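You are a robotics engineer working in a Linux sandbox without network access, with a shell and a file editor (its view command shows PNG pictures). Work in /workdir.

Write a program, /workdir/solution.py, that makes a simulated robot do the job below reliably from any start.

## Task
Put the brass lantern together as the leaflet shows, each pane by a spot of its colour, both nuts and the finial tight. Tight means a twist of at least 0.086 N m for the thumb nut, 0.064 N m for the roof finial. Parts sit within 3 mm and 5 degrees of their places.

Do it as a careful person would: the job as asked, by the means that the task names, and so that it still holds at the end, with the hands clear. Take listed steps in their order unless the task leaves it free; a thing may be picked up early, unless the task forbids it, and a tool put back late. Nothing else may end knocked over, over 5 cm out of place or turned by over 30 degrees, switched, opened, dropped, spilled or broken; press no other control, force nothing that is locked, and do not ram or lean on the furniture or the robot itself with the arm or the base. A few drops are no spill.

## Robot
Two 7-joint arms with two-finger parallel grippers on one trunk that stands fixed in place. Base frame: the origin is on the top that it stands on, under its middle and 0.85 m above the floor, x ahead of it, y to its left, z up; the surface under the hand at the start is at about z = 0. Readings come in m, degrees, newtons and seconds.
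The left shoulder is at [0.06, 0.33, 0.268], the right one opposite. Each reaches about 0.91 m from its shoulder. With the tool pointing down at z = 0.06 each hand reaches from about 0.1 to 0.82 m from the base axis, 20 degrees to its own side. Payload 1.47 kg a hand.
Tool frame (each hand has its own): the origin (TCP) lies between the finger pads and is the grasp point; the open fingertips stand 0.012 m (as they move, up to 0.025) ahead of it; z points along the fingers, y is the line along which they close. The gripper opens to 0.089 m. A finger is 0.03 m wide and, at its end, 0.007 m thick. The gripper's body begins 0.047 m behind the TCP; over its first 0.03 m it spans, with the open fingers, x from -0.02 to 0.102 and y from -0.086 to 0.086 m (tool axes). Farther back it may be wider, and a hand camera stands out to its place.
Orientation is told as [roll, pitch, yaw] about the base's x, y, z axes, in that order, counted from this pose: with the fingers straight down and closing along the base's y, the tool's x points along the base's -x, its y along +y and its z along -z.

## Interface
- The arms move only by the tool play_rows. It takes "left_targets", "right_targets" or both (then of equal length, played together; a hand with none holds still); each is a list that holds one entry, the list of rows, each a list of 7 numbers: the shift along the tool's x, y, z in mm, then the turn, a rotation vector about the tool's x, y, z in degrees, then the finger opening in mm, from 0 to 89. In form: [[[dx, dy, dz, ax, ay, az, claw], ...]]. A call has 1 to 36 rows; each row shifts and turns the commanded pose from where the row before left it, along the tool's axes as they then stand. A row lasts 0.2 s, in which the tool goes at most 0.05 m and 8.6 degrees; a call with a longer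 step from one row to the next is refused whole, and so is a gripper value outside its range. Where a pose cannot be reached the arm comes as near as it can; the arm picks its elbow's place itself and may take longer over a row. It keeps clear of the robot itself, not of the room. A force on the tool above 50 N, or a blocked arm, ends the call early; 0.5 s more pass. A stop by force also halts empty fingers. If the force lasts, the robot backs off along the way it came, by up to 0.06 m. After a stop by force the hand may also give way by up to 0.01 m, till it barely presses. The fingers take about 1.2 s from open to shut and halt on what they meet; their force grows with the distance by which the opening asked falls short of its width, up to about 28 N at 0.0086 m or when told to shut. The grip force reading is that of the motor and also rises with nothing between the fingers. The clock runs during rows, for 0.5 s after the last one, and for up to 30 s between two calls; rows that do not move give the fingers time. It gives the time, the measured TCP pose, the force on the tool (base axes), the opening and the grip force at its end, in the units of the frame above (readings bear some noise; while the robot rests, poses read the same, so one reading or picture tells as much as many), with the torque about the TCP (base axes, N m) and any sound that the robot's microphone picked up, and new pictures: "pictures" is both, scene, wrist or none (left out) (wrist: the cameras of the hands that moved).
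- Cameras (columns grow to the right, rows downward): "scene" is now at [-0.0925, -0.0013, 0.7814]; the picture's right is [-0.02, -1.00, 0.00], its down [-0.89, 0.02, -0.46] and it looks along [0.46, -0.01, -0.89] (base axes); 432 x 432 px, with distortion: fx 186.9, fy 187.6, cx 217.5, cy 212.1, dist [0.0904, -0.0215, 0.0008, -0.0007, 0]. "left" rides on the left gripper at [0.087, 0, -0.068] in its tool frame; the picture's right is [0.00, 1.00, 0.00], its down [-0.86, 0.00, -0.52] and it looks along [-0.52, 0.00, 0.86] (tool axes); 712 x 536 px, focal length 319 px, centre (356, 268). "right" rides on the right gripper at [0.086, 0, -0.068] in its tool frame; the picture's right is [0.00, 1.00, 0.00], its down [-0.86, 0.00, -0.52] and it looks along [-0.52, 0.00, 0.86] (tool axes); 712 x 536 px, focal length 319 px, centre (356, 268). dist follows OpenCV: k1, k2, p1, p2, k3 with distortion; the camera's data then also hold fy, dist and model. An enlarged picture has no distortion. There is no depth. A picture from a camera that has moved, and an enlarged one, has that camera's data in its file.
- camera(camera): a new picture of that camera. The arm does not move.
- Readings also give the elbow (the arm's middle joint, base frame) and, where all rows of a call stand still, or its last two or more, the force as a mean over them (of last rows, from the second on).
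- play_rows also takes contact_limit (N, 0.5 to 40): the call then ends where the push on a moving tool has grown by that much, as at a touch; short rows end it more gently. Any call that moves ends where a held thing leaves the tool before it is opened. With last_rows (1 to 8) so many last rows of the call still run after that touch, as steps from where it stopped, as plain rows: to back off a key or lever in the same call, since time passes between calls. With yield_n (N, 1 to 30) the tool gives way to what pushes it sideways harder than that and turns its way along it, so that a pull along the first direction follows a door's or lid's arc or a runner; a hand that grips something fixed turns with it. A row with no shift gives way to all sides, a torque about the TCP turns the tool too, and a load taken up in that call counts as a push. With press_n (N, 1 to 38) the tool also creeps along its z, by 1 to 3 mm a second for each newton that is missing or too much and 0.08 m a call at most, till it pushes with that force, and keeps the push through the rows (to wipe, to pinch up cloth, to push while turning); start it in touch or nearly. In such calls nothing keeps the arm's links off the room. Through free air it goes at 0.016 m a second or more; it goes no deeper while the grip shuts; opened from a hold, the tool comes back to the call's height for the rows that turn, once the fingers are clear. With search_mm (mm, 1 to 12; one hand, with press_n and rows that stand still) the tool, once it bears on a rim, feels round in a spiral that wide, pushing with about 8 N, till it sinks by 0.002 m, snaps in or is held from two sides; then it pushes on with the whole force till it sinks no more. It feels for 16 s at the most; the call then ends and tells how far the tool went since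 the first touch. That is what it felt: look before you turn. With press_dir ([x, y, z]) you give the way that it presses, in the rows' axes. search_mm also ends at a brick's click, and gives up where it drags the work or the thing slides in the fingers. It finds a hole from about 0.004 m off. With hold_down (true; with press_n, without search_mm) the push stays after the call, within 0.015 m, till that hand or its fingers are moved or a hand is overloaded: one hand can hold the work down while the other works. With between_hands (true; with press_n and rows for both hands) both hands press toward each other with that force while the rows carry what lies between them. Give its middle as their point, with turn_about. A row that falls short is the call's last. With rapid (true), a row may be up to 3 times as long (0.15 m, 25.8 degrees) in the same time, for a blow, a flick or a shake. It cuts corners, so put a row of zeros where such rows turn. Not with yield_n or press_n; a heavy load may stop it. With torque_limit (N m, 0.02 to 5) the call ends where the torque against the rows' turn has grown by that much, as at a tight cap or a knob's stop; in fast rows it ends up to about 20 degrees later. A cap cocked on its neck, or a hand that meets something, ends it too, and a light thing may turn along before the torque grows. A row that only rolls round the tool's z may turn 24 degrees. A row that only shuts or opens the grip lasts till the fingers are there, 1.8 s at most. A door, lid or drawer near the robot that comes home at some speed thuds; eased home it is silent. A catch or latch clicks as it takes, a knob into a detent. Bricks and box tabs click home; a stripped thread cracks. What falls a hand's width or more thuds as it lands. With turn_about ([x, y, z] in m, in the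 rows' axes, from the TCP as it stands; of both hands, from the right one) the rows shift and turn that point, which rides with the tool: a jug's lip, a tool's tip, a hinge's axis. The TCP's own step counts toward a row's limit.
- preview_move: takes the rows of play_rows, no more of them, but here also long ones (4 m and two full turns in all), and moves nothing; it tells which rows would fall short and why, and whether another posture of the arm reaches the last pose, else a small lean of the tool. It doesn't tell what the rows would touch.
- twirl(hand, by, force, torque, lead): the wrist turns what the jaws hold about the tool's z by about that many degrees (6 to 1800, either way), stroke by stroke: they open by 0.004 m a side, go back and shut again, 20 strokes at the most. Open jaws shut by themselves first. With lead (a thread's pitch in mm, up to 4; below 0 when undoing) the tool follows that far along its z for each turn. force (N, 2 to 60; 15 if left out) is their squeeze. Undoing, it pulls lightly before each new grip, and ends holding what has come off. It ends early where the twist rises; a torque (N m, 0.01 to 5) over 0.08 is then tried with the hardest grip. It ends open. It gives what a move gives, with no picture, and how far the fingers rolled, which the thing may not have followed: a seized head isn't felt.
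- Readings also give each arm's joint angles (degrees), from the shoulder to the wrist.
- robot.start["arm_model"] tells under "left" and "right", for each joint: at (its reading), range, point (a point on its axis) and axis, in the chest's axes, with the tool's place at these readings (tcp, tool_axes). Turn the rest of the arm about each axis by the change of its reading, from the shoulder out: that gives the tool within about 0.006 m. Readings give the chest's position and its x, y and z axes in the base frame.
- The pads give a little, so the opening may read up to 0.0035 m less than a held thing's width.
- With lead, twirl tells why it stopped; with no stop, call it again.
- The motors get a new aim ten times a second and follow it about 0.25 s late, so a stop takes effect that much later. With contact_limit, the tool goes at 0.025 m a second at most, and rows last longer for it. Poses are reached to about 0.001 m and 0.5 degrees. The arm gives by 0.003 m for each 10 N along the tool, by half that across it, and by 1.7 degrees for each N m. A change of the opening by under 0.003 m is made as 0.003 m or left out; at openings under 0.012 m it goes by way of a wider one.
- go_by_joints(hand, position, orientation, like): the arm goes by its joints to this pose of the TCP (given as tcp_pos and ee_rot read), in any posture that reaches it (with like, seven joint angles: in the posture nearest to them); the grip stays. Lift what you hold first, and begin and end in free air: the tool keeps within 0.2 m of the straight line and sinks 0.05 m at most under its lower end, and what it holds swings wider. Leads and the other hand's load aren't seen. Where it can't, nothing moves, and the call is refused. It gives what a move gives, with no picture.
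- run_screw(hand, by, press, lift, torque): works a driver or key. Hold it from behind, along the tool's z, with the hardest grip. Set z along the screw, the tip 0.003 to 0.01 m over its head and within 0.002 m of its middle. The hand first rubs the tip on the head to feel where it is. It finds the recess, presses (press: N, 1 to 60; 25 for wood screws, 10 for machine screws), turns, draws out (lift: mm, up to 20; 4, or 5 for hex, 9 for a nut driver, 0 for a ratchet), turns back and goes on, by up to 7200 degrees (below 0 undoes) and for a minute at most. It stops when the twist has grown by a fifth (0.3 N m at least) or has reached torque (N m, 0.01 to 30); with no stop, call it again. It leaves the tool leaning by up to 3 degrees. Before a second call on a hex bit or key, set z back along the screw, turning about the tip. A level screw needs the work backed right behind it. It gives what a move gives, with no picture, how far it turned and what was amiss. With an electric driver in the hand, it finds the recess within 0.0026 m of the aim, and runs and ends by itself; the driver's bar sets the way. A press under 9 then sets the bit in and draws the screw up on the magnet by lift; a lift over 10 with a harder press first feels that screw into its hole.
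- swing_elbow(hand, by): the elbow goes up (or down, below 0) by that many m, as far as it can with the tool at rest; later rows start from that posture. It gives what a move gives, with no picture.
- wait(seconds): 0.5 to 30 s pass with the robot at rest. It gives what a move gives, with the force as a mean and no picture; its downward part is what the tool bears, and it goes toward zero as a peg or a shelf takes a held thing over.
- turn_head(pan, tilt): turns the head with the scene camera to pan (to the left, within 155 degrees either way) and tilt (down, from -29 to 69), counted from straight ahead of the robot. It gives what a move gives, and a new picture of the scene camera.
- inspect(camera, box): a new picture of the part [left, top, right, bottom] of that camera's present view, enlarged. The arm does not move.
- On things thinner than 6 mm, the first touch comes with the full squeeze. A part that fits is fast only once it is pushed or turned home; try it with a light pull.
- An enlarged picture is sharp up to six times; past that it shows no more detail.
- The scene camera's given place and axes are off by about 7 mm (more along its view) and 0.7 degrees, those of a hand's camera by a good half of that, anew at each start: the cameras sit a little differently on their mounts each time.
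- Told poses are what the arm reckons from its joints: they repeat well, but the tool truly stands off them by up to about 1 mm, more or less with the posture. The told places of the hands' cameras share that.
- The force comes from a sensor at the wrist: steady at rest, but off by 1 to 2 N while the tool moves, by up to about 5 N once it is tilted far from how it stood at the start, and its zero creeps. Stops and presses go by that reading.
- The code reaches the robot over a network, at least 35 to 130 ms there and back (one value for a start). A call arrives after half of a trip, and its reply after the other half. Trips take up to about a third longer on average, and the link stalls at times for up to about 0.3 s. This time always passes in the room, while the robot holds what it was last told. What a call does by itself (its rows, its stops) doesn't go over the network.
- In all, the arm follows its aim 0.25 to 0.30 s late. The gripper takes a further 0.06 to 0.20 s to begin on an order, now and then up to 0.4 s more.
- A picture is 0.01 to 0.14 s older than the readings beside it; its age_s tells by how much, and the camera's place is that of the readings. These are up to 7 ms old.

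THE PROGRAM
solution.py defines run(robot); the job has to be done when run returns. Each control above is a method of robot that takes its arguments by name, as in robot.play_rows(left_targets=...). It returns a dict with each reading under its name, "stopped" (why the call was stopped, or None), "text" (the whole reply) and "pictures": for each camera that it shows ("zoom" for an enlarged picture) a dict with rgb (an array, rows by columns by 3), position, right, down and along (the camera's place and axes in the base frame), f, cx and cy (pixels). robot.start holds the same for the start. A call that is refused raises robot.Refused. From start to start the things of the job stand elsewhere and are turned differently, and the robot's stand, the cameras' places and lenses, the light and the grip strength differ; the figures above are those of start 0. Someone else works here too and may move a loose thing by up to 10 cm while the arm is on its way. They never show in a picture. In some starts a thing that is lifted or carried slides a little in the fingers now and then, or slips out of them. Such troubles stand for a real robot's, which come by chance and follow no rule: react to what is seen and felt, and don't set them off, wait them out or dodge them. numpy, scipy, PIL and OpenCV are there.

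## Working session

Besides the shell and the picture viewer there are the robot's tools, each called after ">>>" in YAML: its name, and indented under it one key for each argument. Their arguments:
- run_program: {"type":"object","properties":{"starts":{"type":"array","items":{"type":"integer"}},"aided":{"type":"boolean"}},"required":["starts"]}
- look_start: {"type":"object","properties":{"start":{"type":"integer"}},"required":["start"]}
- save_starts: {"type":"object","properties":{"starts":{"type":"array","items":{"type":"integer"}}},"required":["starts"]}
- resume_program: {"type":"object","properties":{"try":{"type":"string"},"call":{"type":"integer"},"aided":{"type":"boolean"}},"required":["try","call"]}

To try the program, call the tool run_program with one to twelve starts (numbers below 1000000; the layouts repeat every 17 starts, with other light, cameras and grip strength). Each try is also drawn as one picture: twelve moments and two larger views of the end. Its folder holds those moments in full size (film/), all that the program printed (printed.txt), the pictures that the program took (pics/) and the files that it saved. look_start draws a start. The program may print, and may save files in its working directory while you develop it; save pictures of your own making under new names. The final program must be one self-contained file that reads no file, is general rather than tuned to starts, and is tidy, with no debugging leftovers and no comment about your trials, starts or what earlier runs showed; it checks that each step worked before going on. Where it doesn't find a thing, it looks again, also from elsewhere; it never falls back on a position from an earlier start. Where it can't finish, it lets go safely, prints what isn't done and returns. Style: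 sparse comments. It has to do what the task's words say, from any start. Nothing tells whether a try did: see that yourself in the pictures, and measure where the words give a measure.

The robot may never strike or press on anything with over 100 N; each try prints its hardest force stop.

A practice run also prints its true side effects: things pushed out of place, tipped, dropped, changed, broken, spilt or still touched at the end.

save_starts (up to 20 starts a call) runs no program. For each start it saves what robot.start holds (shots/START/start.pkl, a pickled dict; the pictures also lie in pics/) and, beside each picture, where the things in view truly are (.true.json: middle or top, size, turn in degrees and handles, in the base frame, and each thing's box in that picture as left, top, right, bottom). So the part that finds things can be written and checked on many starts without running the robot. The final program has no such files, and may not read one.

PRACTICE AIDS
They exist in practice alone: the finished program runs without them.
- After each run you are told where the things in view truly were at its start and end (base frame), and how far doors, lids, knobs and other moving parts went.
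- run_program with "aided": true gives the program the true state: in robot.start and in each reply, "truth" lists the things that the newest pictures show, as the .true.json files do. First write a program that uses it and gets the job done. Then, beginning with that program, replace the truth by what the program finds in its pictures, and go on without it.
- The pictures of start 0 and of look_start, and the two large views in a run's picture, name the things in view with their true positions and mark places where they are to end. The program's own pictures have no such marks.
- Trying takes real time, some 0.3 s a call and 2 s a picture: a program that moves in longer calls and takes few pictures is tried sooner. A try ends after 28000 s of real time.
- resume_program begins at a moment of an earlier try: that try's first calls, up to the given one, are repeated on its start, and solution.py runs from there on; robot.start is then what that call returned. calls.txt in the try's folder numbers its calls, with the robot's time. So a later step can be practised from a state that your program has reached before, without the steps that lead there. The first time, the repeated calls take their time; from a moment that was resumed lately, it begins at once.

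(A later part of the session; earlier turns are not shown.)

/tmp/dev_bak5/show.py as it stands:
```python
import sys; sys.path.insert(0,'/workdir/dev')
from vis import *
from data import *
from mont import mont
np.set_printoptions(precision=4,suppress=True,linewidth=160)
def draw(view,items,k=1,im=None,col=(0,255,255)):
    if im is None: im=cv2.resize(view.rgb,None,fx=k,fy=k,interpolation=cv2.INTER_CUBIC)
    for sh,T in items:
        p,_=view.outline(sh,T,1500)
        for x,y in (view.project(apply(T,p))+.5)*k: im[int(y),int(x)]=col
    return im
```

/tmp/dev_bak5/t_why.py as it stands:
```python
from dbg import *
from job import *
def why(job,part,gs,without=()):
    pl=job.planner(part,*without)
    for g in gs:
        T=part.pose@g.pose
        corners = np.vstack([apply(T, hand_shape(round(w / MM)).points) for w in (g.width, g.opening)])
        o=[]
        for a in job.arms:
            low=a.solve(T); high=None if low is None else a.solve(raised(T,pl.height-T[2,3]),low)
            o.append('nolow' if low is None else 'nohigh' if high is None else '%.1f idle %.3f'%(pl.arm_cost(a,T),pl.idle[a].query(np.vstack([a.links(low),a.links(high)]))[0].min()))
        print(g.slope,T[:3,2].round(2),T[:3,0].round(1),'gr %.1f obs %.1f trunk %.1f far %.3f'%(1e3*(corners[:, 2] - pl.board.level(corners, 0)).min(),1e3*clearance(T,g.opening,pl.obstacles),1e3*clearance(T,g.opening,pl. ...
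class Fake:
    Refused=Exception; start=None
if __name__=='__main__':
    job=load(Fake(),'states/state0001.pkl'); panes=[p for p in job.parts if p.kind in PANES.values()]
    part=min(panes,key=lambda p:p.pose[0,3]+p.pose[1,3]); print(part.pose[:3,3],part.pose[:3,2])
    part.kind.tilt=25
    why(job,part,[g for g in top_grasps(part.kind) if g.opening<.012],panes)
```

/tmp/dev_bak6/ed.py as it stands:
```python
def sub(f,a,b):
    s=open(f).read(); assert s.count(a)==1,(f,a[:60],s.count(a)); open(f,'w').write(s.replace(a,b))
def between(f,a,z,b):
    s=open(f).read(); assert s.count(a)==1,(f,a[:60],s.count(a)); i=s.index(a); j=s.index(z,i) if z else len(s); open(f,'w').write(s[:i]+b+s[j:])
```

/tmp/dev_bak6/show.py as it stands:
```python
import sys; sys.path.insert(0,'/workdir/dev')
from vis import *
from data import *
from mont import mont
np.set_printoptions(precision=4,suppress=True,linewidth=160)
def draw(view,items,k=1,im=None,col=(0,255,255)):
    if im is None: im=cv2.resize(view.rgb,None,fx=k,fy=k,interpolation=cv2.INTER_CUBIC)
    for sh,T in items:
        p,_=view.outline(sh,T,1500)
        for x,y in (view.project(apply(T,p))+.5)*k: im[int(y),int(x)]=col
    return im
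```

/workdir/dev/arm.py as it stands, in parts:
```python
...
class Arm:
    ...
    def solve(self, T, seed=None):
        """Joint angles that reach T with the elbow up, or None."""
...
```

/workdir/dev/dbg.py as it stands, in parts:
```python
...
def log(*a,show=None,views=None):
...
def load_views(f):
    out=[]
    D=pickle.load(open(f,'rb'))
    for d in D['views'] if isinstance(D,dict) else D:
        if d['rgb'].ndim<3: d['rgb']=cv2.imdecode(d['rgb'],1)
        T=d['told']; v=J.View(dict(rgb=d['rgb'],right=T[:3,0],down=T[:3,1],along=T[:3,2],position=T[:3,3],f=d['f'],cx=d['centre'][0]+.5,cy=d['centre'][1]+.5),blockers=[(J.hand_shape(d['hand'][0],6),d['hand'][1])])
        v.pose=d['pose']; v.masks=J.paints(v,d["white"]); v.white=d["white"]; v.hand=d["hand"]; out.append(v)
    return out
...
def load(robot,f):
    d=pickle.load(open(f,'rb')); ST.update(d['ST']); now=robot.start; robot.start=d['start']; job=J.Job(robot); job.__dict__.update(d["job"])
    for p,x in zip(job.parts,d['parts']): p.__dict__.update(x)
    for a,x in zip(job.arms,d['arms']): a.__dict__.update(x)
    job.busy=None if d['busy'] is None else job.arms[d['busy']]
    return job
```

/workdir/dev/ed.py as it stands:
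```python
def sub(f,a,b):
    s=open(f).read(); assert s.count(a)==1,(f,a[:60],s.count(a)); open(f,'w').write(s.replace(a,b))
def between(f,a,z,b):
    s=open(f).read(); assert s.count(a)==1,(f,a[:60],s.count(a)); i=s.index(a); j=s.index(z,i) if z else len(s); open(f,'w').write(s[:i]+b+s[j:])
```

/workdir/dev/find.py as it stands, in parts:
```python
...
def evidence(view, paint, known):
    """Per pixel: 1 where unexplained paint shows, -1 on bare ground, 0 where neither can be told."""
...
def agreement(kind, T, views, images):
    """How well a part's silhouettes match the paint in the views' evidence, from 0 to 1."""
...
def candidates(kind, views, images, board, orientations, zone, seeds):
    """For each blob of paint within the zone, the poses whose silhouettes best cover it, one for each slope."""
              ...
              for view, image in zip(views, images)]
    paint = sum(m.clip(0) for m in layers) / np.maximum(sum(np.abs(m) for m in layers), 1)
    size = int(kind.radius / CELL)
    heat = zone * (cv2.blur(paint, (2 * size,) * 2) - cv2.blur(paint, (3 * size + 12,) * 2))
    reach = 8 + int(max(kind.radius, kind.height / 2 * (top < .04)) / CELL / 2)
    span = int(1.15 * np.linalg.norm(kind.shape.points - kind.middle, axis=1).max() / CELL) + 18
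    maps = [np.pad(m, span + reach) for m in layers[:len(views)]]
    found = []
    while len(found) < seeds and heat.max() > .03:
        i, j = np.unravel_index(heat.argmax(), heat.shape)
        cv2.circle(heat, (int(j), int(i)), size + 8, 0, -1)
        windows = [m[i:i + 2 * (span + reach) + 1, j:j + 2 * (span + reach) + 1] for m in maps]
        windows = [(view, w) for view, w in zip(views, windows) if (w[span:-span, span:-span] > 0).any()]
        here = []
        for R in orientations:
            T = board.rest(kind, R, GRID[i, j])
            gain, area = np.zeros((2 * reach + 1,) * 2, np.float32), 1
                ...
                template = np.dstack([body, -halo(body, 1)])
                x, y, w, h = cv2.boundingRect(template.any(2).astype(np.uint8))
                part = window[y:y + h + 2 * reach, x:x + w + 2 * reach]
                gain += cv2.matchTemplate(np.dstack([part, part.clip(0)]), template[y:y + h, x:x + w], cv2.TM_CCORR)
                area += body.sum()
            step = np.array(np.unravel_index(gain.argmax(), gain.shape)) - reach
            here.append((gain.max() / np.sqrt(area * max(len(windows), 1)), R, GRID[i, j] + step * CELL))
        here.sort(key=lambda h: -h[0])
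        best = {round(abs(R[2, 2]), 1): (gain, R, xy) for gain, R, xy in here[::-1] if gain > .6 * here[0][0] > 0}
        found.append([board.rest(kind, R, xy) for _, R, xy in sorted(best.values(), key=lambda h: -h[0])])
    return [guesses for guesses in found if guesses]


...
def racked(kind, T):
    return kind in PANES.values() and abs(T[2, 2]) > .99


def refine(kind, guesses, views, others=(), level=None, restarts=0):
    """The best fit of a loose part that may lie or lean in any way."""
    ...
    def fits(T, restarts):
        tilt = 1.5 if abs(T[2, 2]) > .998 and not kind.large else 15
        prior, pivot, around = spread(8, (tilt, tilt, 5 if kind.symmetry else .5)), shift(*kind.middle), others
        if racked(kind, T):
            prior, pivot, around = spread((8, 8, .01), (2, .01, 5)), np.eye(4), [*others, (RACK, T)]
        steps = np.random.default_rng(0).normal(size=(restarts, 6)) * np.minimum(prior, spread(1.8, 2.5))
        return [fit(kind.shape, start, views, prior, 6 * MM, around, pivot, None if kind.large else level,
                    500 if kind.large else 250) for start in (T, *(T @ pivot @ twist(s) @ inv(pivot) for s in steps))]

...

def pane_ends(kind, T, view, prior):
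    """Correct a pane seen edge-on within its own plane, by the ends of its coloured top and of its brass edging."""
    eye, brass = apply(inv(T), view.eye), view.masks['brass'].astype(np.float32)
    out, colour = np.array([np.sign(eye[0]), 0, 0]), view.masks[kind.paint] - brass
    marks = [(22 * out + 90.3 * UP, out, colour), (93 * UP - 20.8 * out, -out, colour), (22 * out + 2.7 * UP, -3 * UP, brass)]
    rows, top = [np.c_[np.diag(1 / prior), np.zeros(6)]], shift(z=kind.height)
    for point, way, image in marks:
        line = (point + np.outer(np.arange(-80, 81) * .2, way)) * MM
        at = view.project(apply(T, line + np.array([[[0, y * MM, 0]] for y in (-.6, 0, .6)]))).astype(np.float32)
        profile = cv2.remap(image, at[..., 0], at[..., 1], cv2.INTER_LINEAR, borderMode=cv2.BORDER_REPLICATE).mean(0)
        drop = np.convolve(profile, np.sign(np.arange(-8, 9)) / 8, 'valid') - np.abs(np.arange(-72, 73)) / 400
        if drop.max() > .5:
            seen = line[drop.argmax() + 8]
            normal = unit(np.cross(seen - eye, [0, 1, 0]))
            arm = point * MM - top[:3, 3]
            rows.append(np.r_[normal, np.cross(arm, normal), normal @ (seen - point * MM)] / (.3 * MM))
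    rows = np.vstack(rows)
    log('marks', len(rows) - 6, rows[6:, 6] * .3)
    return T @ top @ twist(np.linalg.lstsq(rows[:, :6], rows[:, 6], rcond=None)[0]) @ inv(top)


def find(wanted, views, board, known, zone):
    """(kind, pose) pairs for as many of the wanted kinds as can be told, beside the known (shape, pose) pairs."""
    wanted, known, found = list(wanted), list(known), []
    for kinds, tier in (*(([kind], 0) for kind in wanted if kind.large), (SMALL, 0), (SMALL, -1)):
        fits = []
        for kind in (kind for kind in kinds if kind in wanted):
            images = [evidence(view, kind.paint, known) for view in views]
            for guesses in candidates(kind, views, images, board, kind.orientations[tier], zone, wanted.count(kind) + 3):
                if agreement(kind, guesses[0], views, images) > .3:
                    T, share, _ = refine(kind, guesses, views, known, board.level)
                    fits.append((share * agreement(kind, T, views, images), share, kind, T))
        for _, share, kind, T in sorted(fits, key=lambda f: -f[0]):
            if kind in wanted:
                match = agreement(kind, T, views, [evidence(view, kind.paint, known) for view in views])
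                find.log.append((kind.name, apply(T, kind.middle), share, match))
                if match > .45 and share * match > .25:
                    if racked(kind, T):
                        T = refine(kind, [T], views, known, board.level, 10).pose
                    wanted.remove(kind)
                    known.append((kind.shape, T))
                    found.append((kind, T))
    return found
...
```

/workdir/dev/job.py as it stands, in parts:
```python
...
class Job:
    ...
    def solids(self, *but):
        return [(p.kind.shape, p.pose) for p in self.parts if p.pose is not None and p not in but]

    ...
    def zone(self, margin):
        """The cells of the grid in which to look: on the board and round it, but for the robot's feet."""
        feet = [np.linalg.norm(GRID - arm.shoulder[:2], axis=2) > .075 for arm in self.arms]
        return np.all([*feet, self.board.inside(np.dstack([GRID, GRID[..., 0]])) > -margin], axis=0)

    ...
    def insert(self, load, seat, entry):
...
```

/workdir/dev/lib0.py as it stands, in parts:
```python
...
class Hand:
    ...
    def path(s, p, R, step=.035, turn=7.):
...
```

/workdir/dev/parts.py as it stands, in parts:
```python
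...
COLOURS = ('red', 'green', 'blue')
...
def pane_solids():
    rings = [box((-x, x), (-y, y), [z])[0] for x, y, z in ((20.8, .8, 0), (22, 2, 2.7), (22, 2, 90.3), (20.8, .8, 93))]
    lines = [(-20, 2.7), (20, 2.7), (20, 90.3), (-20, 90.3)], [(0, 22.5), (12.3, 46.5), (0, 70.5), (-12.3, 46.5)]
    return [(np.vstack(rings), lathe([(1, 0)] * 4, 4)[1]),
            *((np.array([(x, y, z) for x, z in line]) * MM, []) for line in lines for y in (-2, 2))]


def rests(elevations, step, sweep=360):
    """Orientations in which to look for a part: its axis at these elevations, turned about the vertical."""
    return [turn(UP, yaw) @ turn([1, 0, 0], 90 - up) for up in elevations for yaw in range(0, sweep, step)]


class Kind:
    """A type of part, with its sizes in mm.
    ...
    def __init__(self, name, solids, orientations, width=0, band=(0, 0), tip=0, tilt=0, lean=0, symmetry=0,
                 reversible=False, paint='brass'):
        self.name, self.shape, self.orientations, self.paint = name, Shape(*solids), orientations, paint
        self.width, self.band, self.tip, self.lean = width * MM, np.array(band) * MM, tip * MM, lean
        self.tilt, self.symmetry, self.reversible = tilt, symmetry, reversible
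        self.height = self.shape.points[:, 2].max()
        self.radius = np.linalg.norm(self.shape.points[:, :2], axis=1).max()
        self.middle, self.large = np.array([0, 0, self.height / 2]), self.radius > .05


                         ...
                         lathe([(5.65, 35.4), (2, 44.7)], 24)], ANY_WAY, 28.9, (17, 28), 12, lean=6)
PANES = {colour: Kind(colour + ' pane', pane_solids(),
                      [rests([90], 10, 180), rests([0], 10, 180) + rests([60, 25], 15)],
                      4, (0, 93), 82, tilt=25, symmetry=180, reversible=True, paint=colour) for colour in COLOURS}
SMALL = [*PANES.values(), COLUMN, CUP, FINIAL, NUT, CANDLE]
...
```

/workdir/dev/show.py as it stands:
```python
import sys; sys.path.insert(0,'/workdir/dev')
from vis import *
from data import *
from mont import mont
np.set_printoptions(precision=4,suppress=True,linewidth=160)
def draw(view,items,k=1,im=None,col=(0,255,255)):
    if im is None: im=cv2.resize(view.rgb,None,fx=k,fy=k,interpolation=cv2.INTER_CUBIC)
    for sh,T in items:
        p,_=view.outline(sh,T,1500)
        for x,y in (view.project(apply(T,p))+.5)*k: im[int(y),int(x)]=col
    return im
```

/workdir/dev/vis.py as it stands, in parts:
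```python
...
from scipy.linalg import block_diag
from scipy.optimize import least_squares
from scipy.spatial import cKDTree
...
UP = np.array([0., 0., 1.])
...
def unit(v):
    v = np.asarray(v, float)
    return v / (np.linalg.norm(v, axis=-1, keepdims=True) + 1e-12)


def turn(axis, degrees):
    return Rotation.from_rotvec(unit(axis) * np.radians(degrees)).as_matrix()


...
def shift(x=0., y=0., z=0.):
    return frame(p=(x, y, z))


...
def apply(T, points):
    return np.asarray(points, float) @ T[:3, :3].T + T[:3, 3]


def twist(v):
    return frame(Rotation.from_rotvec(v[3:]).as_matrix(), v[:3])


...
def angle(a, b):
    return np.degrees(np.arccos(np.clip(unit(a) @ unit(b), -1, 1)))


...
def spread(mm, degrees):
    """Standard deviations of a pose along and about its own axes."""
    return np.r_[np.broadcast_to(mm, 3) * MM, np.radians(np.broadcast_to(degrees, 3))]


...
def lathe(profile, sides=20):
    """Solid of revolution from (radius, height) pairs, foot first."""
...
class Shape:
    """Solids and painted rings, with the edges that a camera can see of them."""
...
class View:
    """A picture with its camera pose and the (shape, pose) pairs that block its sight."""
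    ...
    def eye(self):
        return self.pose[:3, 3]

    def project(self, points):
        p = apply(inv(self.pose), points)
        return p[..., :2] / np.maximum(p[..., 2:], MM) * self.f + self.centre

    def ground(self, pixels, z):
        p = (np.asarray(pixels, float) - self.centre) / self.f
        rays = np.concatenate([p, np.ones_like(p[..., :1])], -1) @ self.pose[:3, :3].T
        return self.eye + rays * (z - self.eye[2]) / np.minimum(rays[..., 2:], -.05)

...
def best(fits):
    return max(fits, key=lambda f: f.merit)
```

View /workdir/runs/030_start9/film.png

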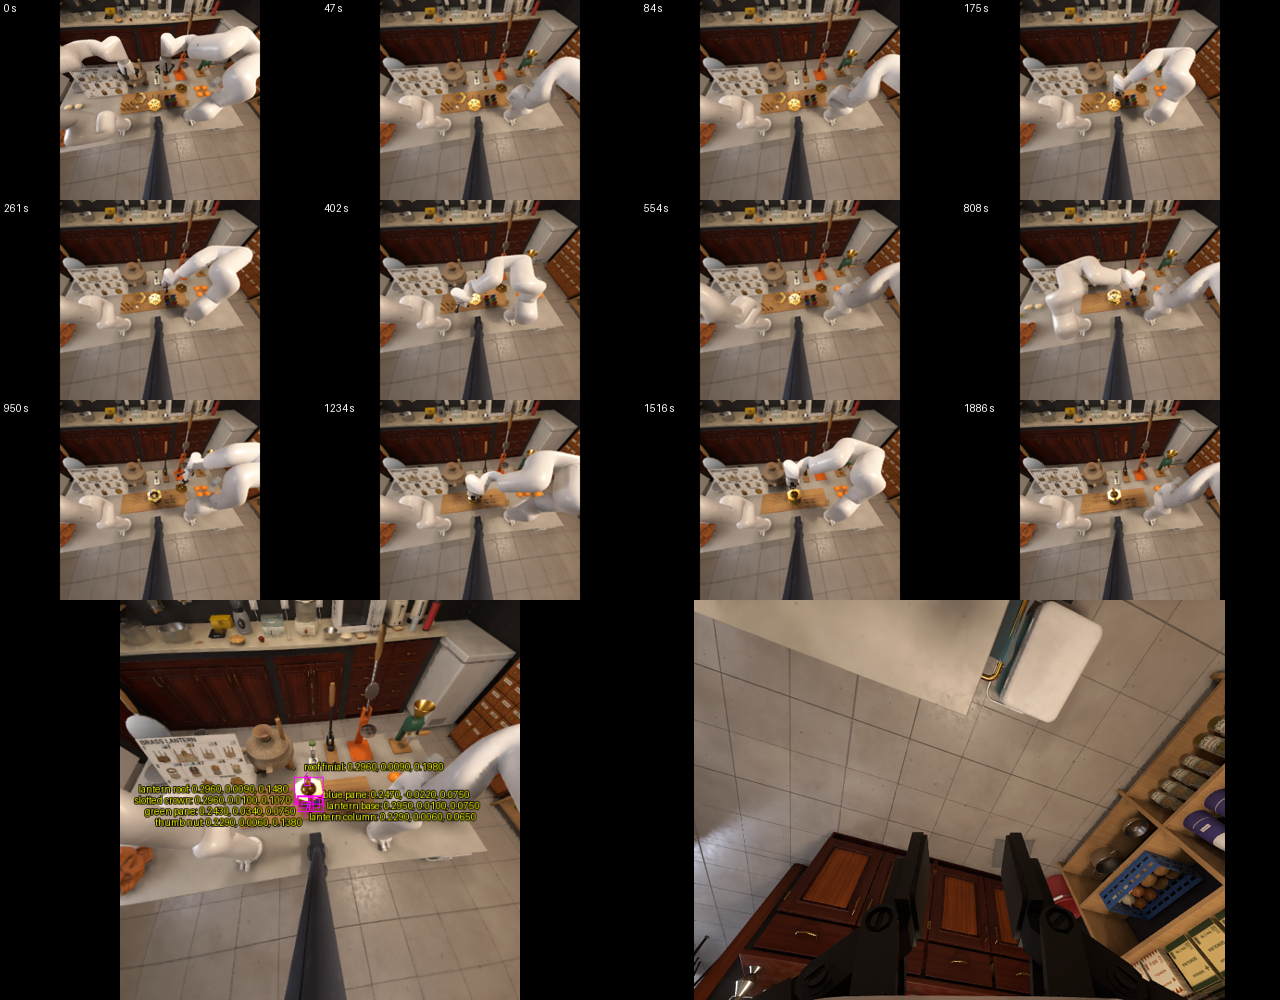

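```bash
cd /workdir; python - <<'E'
import sys; sys.path.insert(0,'/workdir/dev')
from dbg import *
from job import *
import json,glob
from PIL import Image
ims=[]
for s,c in ((3,'left'),(0,'left')):
    p=json.load(open(f'/workdir/shots/{s}/pics/000_{c}.json')); p['rgb']=np.array(Image.open(f'/workdir/shots/{s}/pics/000_{c}.png').convert('RGB'))
    v=View(p); im=v.rgb.copy()
    for x in range(0,712,50): im[:6,x]=255
    for y in range(0,536,50): im[y,:6]=255
    ims.append(im)
cv2.imwrite('/workdir/pics/a.png',np.hstack(ims)[...,::-1])
E
```

```text
(no output)
```

View /workdir/pics/a.png

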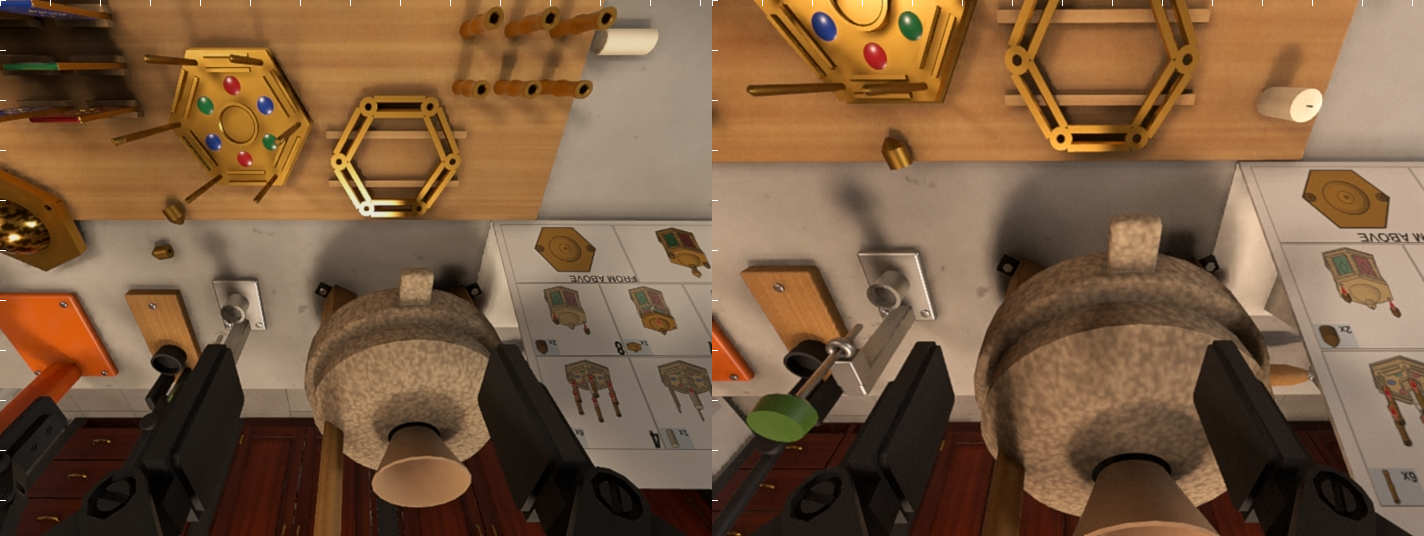

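```bash
cd /workdir; python - <<'E'
import sys; sys.path.insert(0,'/workdir/dev')
from dbg import *
from job import *
import json,glob
from PIL import Image
V=[]
for s,c in ((3,'left'),(0,'left')):
    p=json.load(open(f'/workdir/shots/{s}/pics/000_{c}.json')); p['rgb']=np.array(Image.open(f'/workdir/shots/{s}/pics/000_{c}.png').convert('RGB')); V.append(View(p))
V[0].pose=shift(0,-.05)@V[0].pose
def tri(a,b):
    A=np.zeros((3,3));r=np.zeros(3)
    for v,px in zip(V,(a,(b[0]-712,b[1]))):
        d=unit(v.ground(np.array(px,float),-1)-v.eye); M=np.eye(3)-np.outer(d,d); A+=M; r+=M@v.eye
    return np.linalg.solve(A,r)
for n,a,b in (('spout',(416,269),(1135,217)),('rim',(416,305),(1135,272)),('top',(416,340),(1135,325)),('neck',(418,424),(1135,455)),('hopper',(421,455),(1150,523)),('leaf',(494,223),(1237,163)),('leaf2',(503,281),(1280,245)),('plate',(214,282),(859,252)),('foot',(324,289),(1008,267))): print(n,tri(a,b))
E
```

```text
spout [0.4288 0.2108 0.1192]
rim [0.4565 0.2092 0.1456]
top [0.4631 0.2023 0.1898]
neck [0.5869 0.2157 0.1929]
hopper [0.5384 0.2053 0.2529]
leaf [0.4155 0.3225 0.0247]
leaf2 [0.4357 0.2987 0.139 ]
plate [ 0.5111 -0.0617  0.0191]
foot [ 0.5422  0.0947 -0.0048]
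```

```bash
cd /workdir/dev; cat > /tmp/w.py <<'E'
import sys; sys.path.insert(0,'/workdir/dev')
from t_why import *
from show import draw
R='/workdir/runs/030_start5/'
job=load(Fake(),R+'state0471.pkl'); vs=load_views(R+'views0458.pkl')
kind=PANES['green']; part=[p for p in job.parts if p.kind is kind and p.handled][-1]
gs=[p for p in job.parts if p.kind is kind]; part=min(gs,key=lambda p:p.pose[1,3]+9*0) 
print([(p.pose[:3,3],p.seat is not None) for p in gs])
known=job.solids(); find.log.clear(); t=time.time()
r=find([kind],vs,job.board,known,job.zone(.18)); print(time.time()-t,find.log,r)
images=[evidence(v,'green',known) for v in vs]
C=candidates(kind,vs,images,job.board,kind.orientations[-1],job.zone(.18),3)
for g in C: print([(apply(T,kind.middle).round(3),round(angle(T[:3,2],UP)),round(agreement(kind,T,vs,images),2)) for T in g])
ims=[]
for v in vs:
    x,y=v.project([.237,-.134,.034]).astype(int); im=np.pad(draw(v,[(kind.shape,C[0][0])]),((120,120),(120,120),(0,0)))
    ims.append(cv2.resize(im[max(y,0):max(y,0)+240,max(x,0):max(x,0)+240],(440,440)) if 0<=x<712 and 0<=y<536 else np.zeros((440,440,3),np.uint8))
cv2.imwrite('/workdir/pics/a.png',np.hstack(ims)[...,::-1])
E
python /tmp/w.py
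```

```text
[(array([0.3238, 0.0643, 0.0291]), True), (array([ 0.2631, -0.0337,  0.0285]), True)]
1.3026139736175537 [] []Traceback (most recent call last):
  File "/tmp/w.py", line 16, in <module>
    x,y=v.project([.237,-.134,.034]).astype(int); im=np.pad(draw(v,[(kind.shape,C[0][0])]),((120,120),(120,120),(0,0)))
                                                                                ~^^^
IndexError: list index out of range
```

View /workdir/pics/a.png

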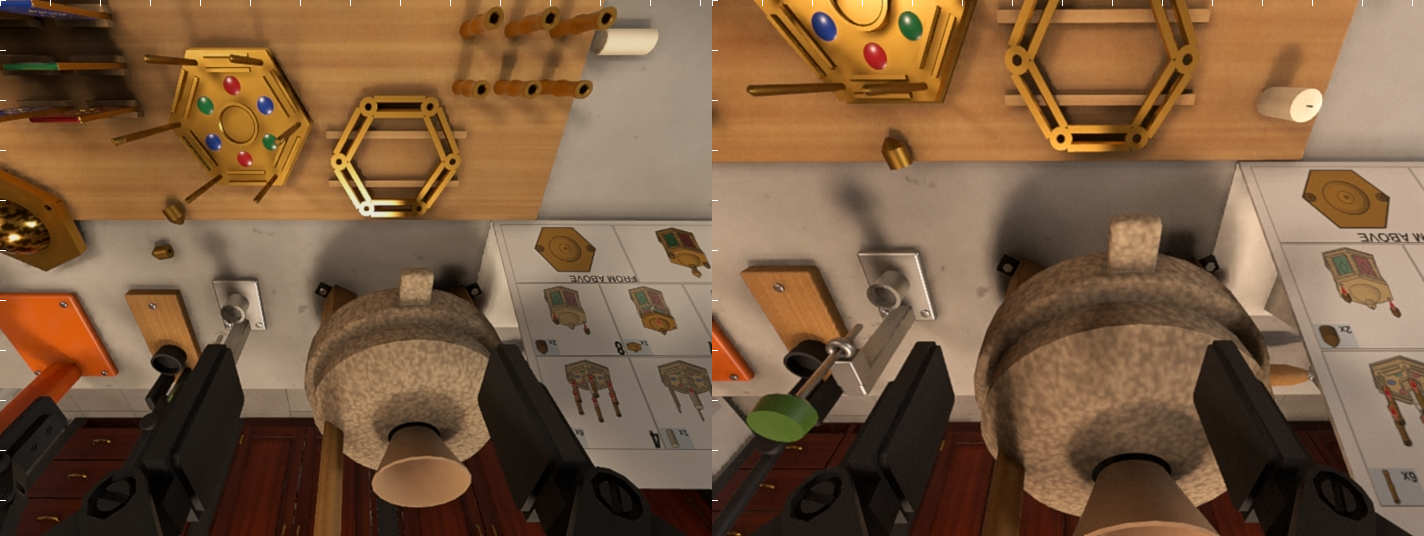

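```bash
cd /workdir/dev; sed -i 's/draw(v,\[(kind.shape,C\[0\]\[0\])\])/np.where((images[len(ims)]>0)[...,None]\&(np.indices(v.rgb.shape[:2]).sum(0)%3==0)[...,None],np.uint8(255),v.rgb)/' /tmp/w.py; python /tmp/w.py
```

```text
[(array([0.3238, 0.0643, 0.0291]), True), (array([ 0.2631, -0.0337,  0.0285]), True)]
1.2682123184204102 [] []
```

View /workdir/pics/a.png

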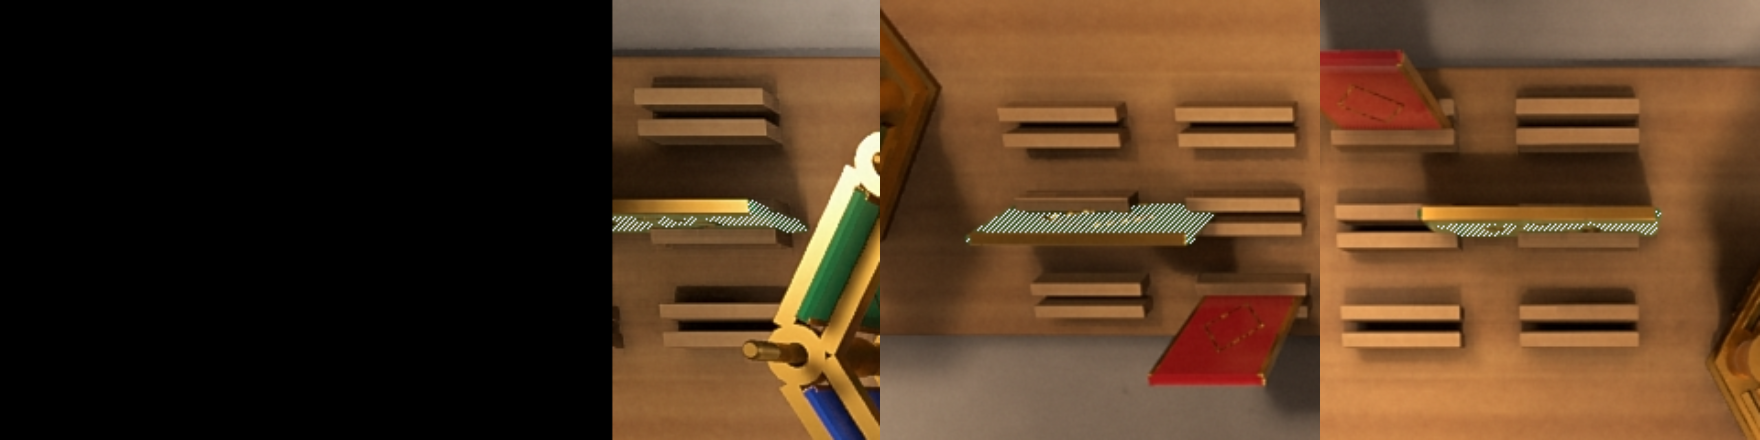

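```bash
cd /workdir/dev; python - <<'E'
from ed import *
# ---- parts / find
sub('parts.py','''PANES = {colour: Kind(colour + ' pane', pane_solids(),
                      [rests([90], 10, 180), rests([0], 10, 180) + rests([60, 25], 15)],
                      4, (0, 93), 82, tilt=25, symmetry=180, reversible=True, paint=colour) for colour in COLOURS}''',
'''FALLEN = rests([0], 10, 180) + rests([60, 25], 15) + [R @ turn(UP, 90) for R in rests([0], 10, 180)]
PANES = {colour: Kind(colour + ' pane', pane_solids(), [rests([90], 10, 180), FALLEN], 4, (0, 93), 82,
                      tilt=25, symmetry=180, reversible=True, paint=colour) for colour in COLOURS}''')
sub('parts.py','''        self.middle, self.large = np.array([0, 0, self.height / 2]), self.radius > .05''','''        self.middle, self.large, self.flat = np.array([0, 0, self.height / 2]), self.radius > .05, paint in COLOURS''')
sub('parts.py','''RAILS = ''','''PEG = Shape(lathe([(3, 0), (3, 6), (1, 9)], 8))
RAILS = ''')
sub('find.py','heat.max() > .03:','heat.max() > (.01 if kind.flat else .03):')
sub('find.py','best = {round(abs(R[2, 2]), 1): (gain, R, xy) for gain, R, xy in here[::-1] if gain > .6 * here[0][0] > 0}','tops = {tuple(abs(R[2]).round(1)): (gain, R, xy) for gain, R, xy in here[::-1] if gain > .6 * here[0][0] > 0}')
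sub('find.py','sorted(best.values(), key','sorted(tops.values(), key')
sub('find.py','return kind in PANES.values() and abs','return kind.flat and abs')
sub('find.py','''        prior, pivot, around = spread(8, (tilt, tilt, 5 if kind.symmetry else .5)), shift(*kind.middle), others
''','''        prior, pivot, around = spread(8, (tilt, tilt, tilt if kind.symmetry else .5)), shift(*kind.middle), others
''')
sub('find.py','None if kind.large else level,','None if kind.symmetry else level,')
sub('find.py','''def pane_ends(''','''def fill_paint(kind, T, views, images):
    """The pose near T at which a part's silhouettes best match the paint, whatever it rests on."""
    def moved(x):
        return T @ shift(*kind.middle) @ twist(x * spread(10, 15)) @ shift(*-kind.middle)
    options = dict(initial_simplex=np.vstack([np.zeros(6), np.eye(6)]), maxfev=200)
    return moved(minimize(lambda x: -agreement(kind, moved(x), views, images), np.zeros(6), method='Nelder-Mead',
                          options=options).x)


def pane_ends(''')
sub('find.py','''                if agreement(kind, guesses[0], views, images) > .3:
''','''                if kind.flat and tier:
                    guesses = sorted((fill_paint(kind, T, views, images) for T in guesses),
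                                     key=lambda T: -agreement(kind, T, views, images))
                if agreement(kind, guesses[0], views, images) > .3:
''')
sub('vis.py','import least_squares','import least_squares, minimize')
E
cat > /tmp/w.py <<'E'
import sys; sys.path.insert(0,'/workdir/dev')
from t_why import *
from show import draw
import glob
ims=[]
for R,st,vf,c,true in (('5','0471','0458','green',(.237,-.134,.034)),('1','0572','0572','red',(.227,-.29,.028)),('3','0372','0372','red',(.324,-.076,.022)),('3','0627','0627','green',(.167,-.082,.02))):
    R='/workdir/runs/030_start%s/'%R
    job=load(Fake(),R+'state%s.pkl'%st); vs=load_views(R+'views%s.pkl'%vf); kind=PANES[c]
    known=[(s,T) for s,T in job.solids() if not (s is kind.shape and abs(T[2,2])<.99)]; find.log.clear(); t=time.time()
    r=find([kind],vs,job.board,known,job.zone(.18)); print('%.0fs'%(time.time()-t),find.log,true)
    if not r: continue
    v=min(vs,key=lambda v:np.linalg.norm(v.project(true)-v.size/2))
    x,y=v.project(true).astype(int); im=np.pad(draw(v,[(kind.shape,r[0][1])]),((120,120),(120,120),(0,0)))
    ims.append(cv2.resize(im[y:y+240,x:x+240],(440,440)))
cv2.imwrite('/workdir/pics/a.png',np.hstack(ims)[...,::-1])
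E
python /tmp/w.py
```

```text
4s [('green pane', array([ 0.2416, -0.1376,  0.0554]), np.float64(0.5868640523856736), np.float64(0.6840077071290943))] (0.237, -0.134, 0.034)
6s [('red pane', array([ 0.2394, -0.2709,  0.0585]), np.float64(0.372368192167609), np.float64(0.624414847029688)), ('red pane', array([ 0.2394, -0.2709,  0.0585]), np.float64(0.37236819216760886), np.float64(0.624414847029688)), ('red pane', array([ 0.2666, -0.2773,  0.0584]), np.float64(0.3725060478164745), np.float64(0.6177426846261032)), ('red pane', array([ 0.2127, -0.2909,  0.0585]), np.float64(0.1417712170219194), np.float64(0.5214488947253229)), ('red pane', array([ 0.2319, -0.2899,  0.0288]), np.float64(0.6856486211454305), np.float64(0.8937987028136812))] (0.227, -0.29, 0.028)
5s [('red pane', array([ 0.2999, -0.0623,  0.0585]), np.float64(0.3285246876750282), np.float64(0.543032200187055)), ('red pane', array([ 0.348 , -0.1038,  0.0585]), np.float64(0.19393612338575053), np.float64(0.3412814303013035)), ('red pane', array([ 0.3238, -0.0767,  0.023 ]), np.float64(0.66996947026002), np.float64(0.9042597230559063))] (0.324, -0.076, 0.022)
3s [('green pane', array([ 0.2018, -0.078 ,  0.0584]), np.float64(0.1504008759726141), np.float64(0.5381774327278209)), ('green pane', array([ 0.1982, -0.0781,  0.0584]), np.float64(0.1283099671099278), np.float64(0.5016847983055743)), ('green pane', array([ 0.198 , -0.0787,  0.0584]), np.float64(0.11023590820850193), np.float64(0.5165284852618343)), ('green pane', array([ 0.1707, -0.0692,  0.0585]), np.float64(0.14203496474923985), np.float64(0.34898257491248985)), ('green pane', array([ 0.1672, -0.0818,  0.0191]), np.float64(0.6243031217693811), np.float64(0.9060163759344964))] (0.167, -0.082, 0.02)
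```

```bash
cd /workdir/dev; python - <<'E'
from ed import *
between('find.py','''    for kinds, tier in''','''        for _, share, kind, T in sorted''','''    passes = [([kind], 1) for kind in wanted if kind.large] + [(SMALL, 1)] * (len(wanted) > 8) + [(SMALL, 2)]
    for kinds, depth in passes:
        fits = []
        for kind in (kind for kind in kinds if kind in wanted):
            images = [evidence(view, kind.paint, known) for view in views]
            for guesses in (guesses for orientations in kind.orientations[:depth] for guesses in
                            candidates(kind, views, images, board, orientations, zone, wanted.count(kind) + 3)):
                if kind.flat and not racked(kind, guesses[0]):
                    guesses = sorted((fill_paint(kind, T, views, images) for T in guesses),
                                     key=lambda T: -agreement(kind, T, views, images))
                if agreement(kind, guesses[0], views, images) > .3:
                    T, share, _ = refine(kind, guesses, views, known, board.level)
                    fits.append((share * agreement(kind, T, views, images), share, kind, T))
''')
E
sed -i 's/,find.log,true)/,[(p.round(3),round(a,2),round(b,2)) for _,p,a,b in find.log],true)/' /tmp/w.py; python /tmp/w.py | sed 's/np.float64//g'
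```

```text
4s [(array([ 0.242, -0.138,  0.055]), (0.59), (0.68))] (0.237, -0.134, 0.034)
4s [(array([ 0.232, -0.29 ,  0.029]), (0.69), (0.89))] (0.227, -0.29, 0.028)
5s [(array([ 0.324, -0.077,  0.023]), (0.67), (0.9))] (0.324, -0.076, 0.022)
3s [(array([ 0.167, -0.082,  0.019]), (0.62), (0.91))] (0.167, -0.082, 0.02)
```

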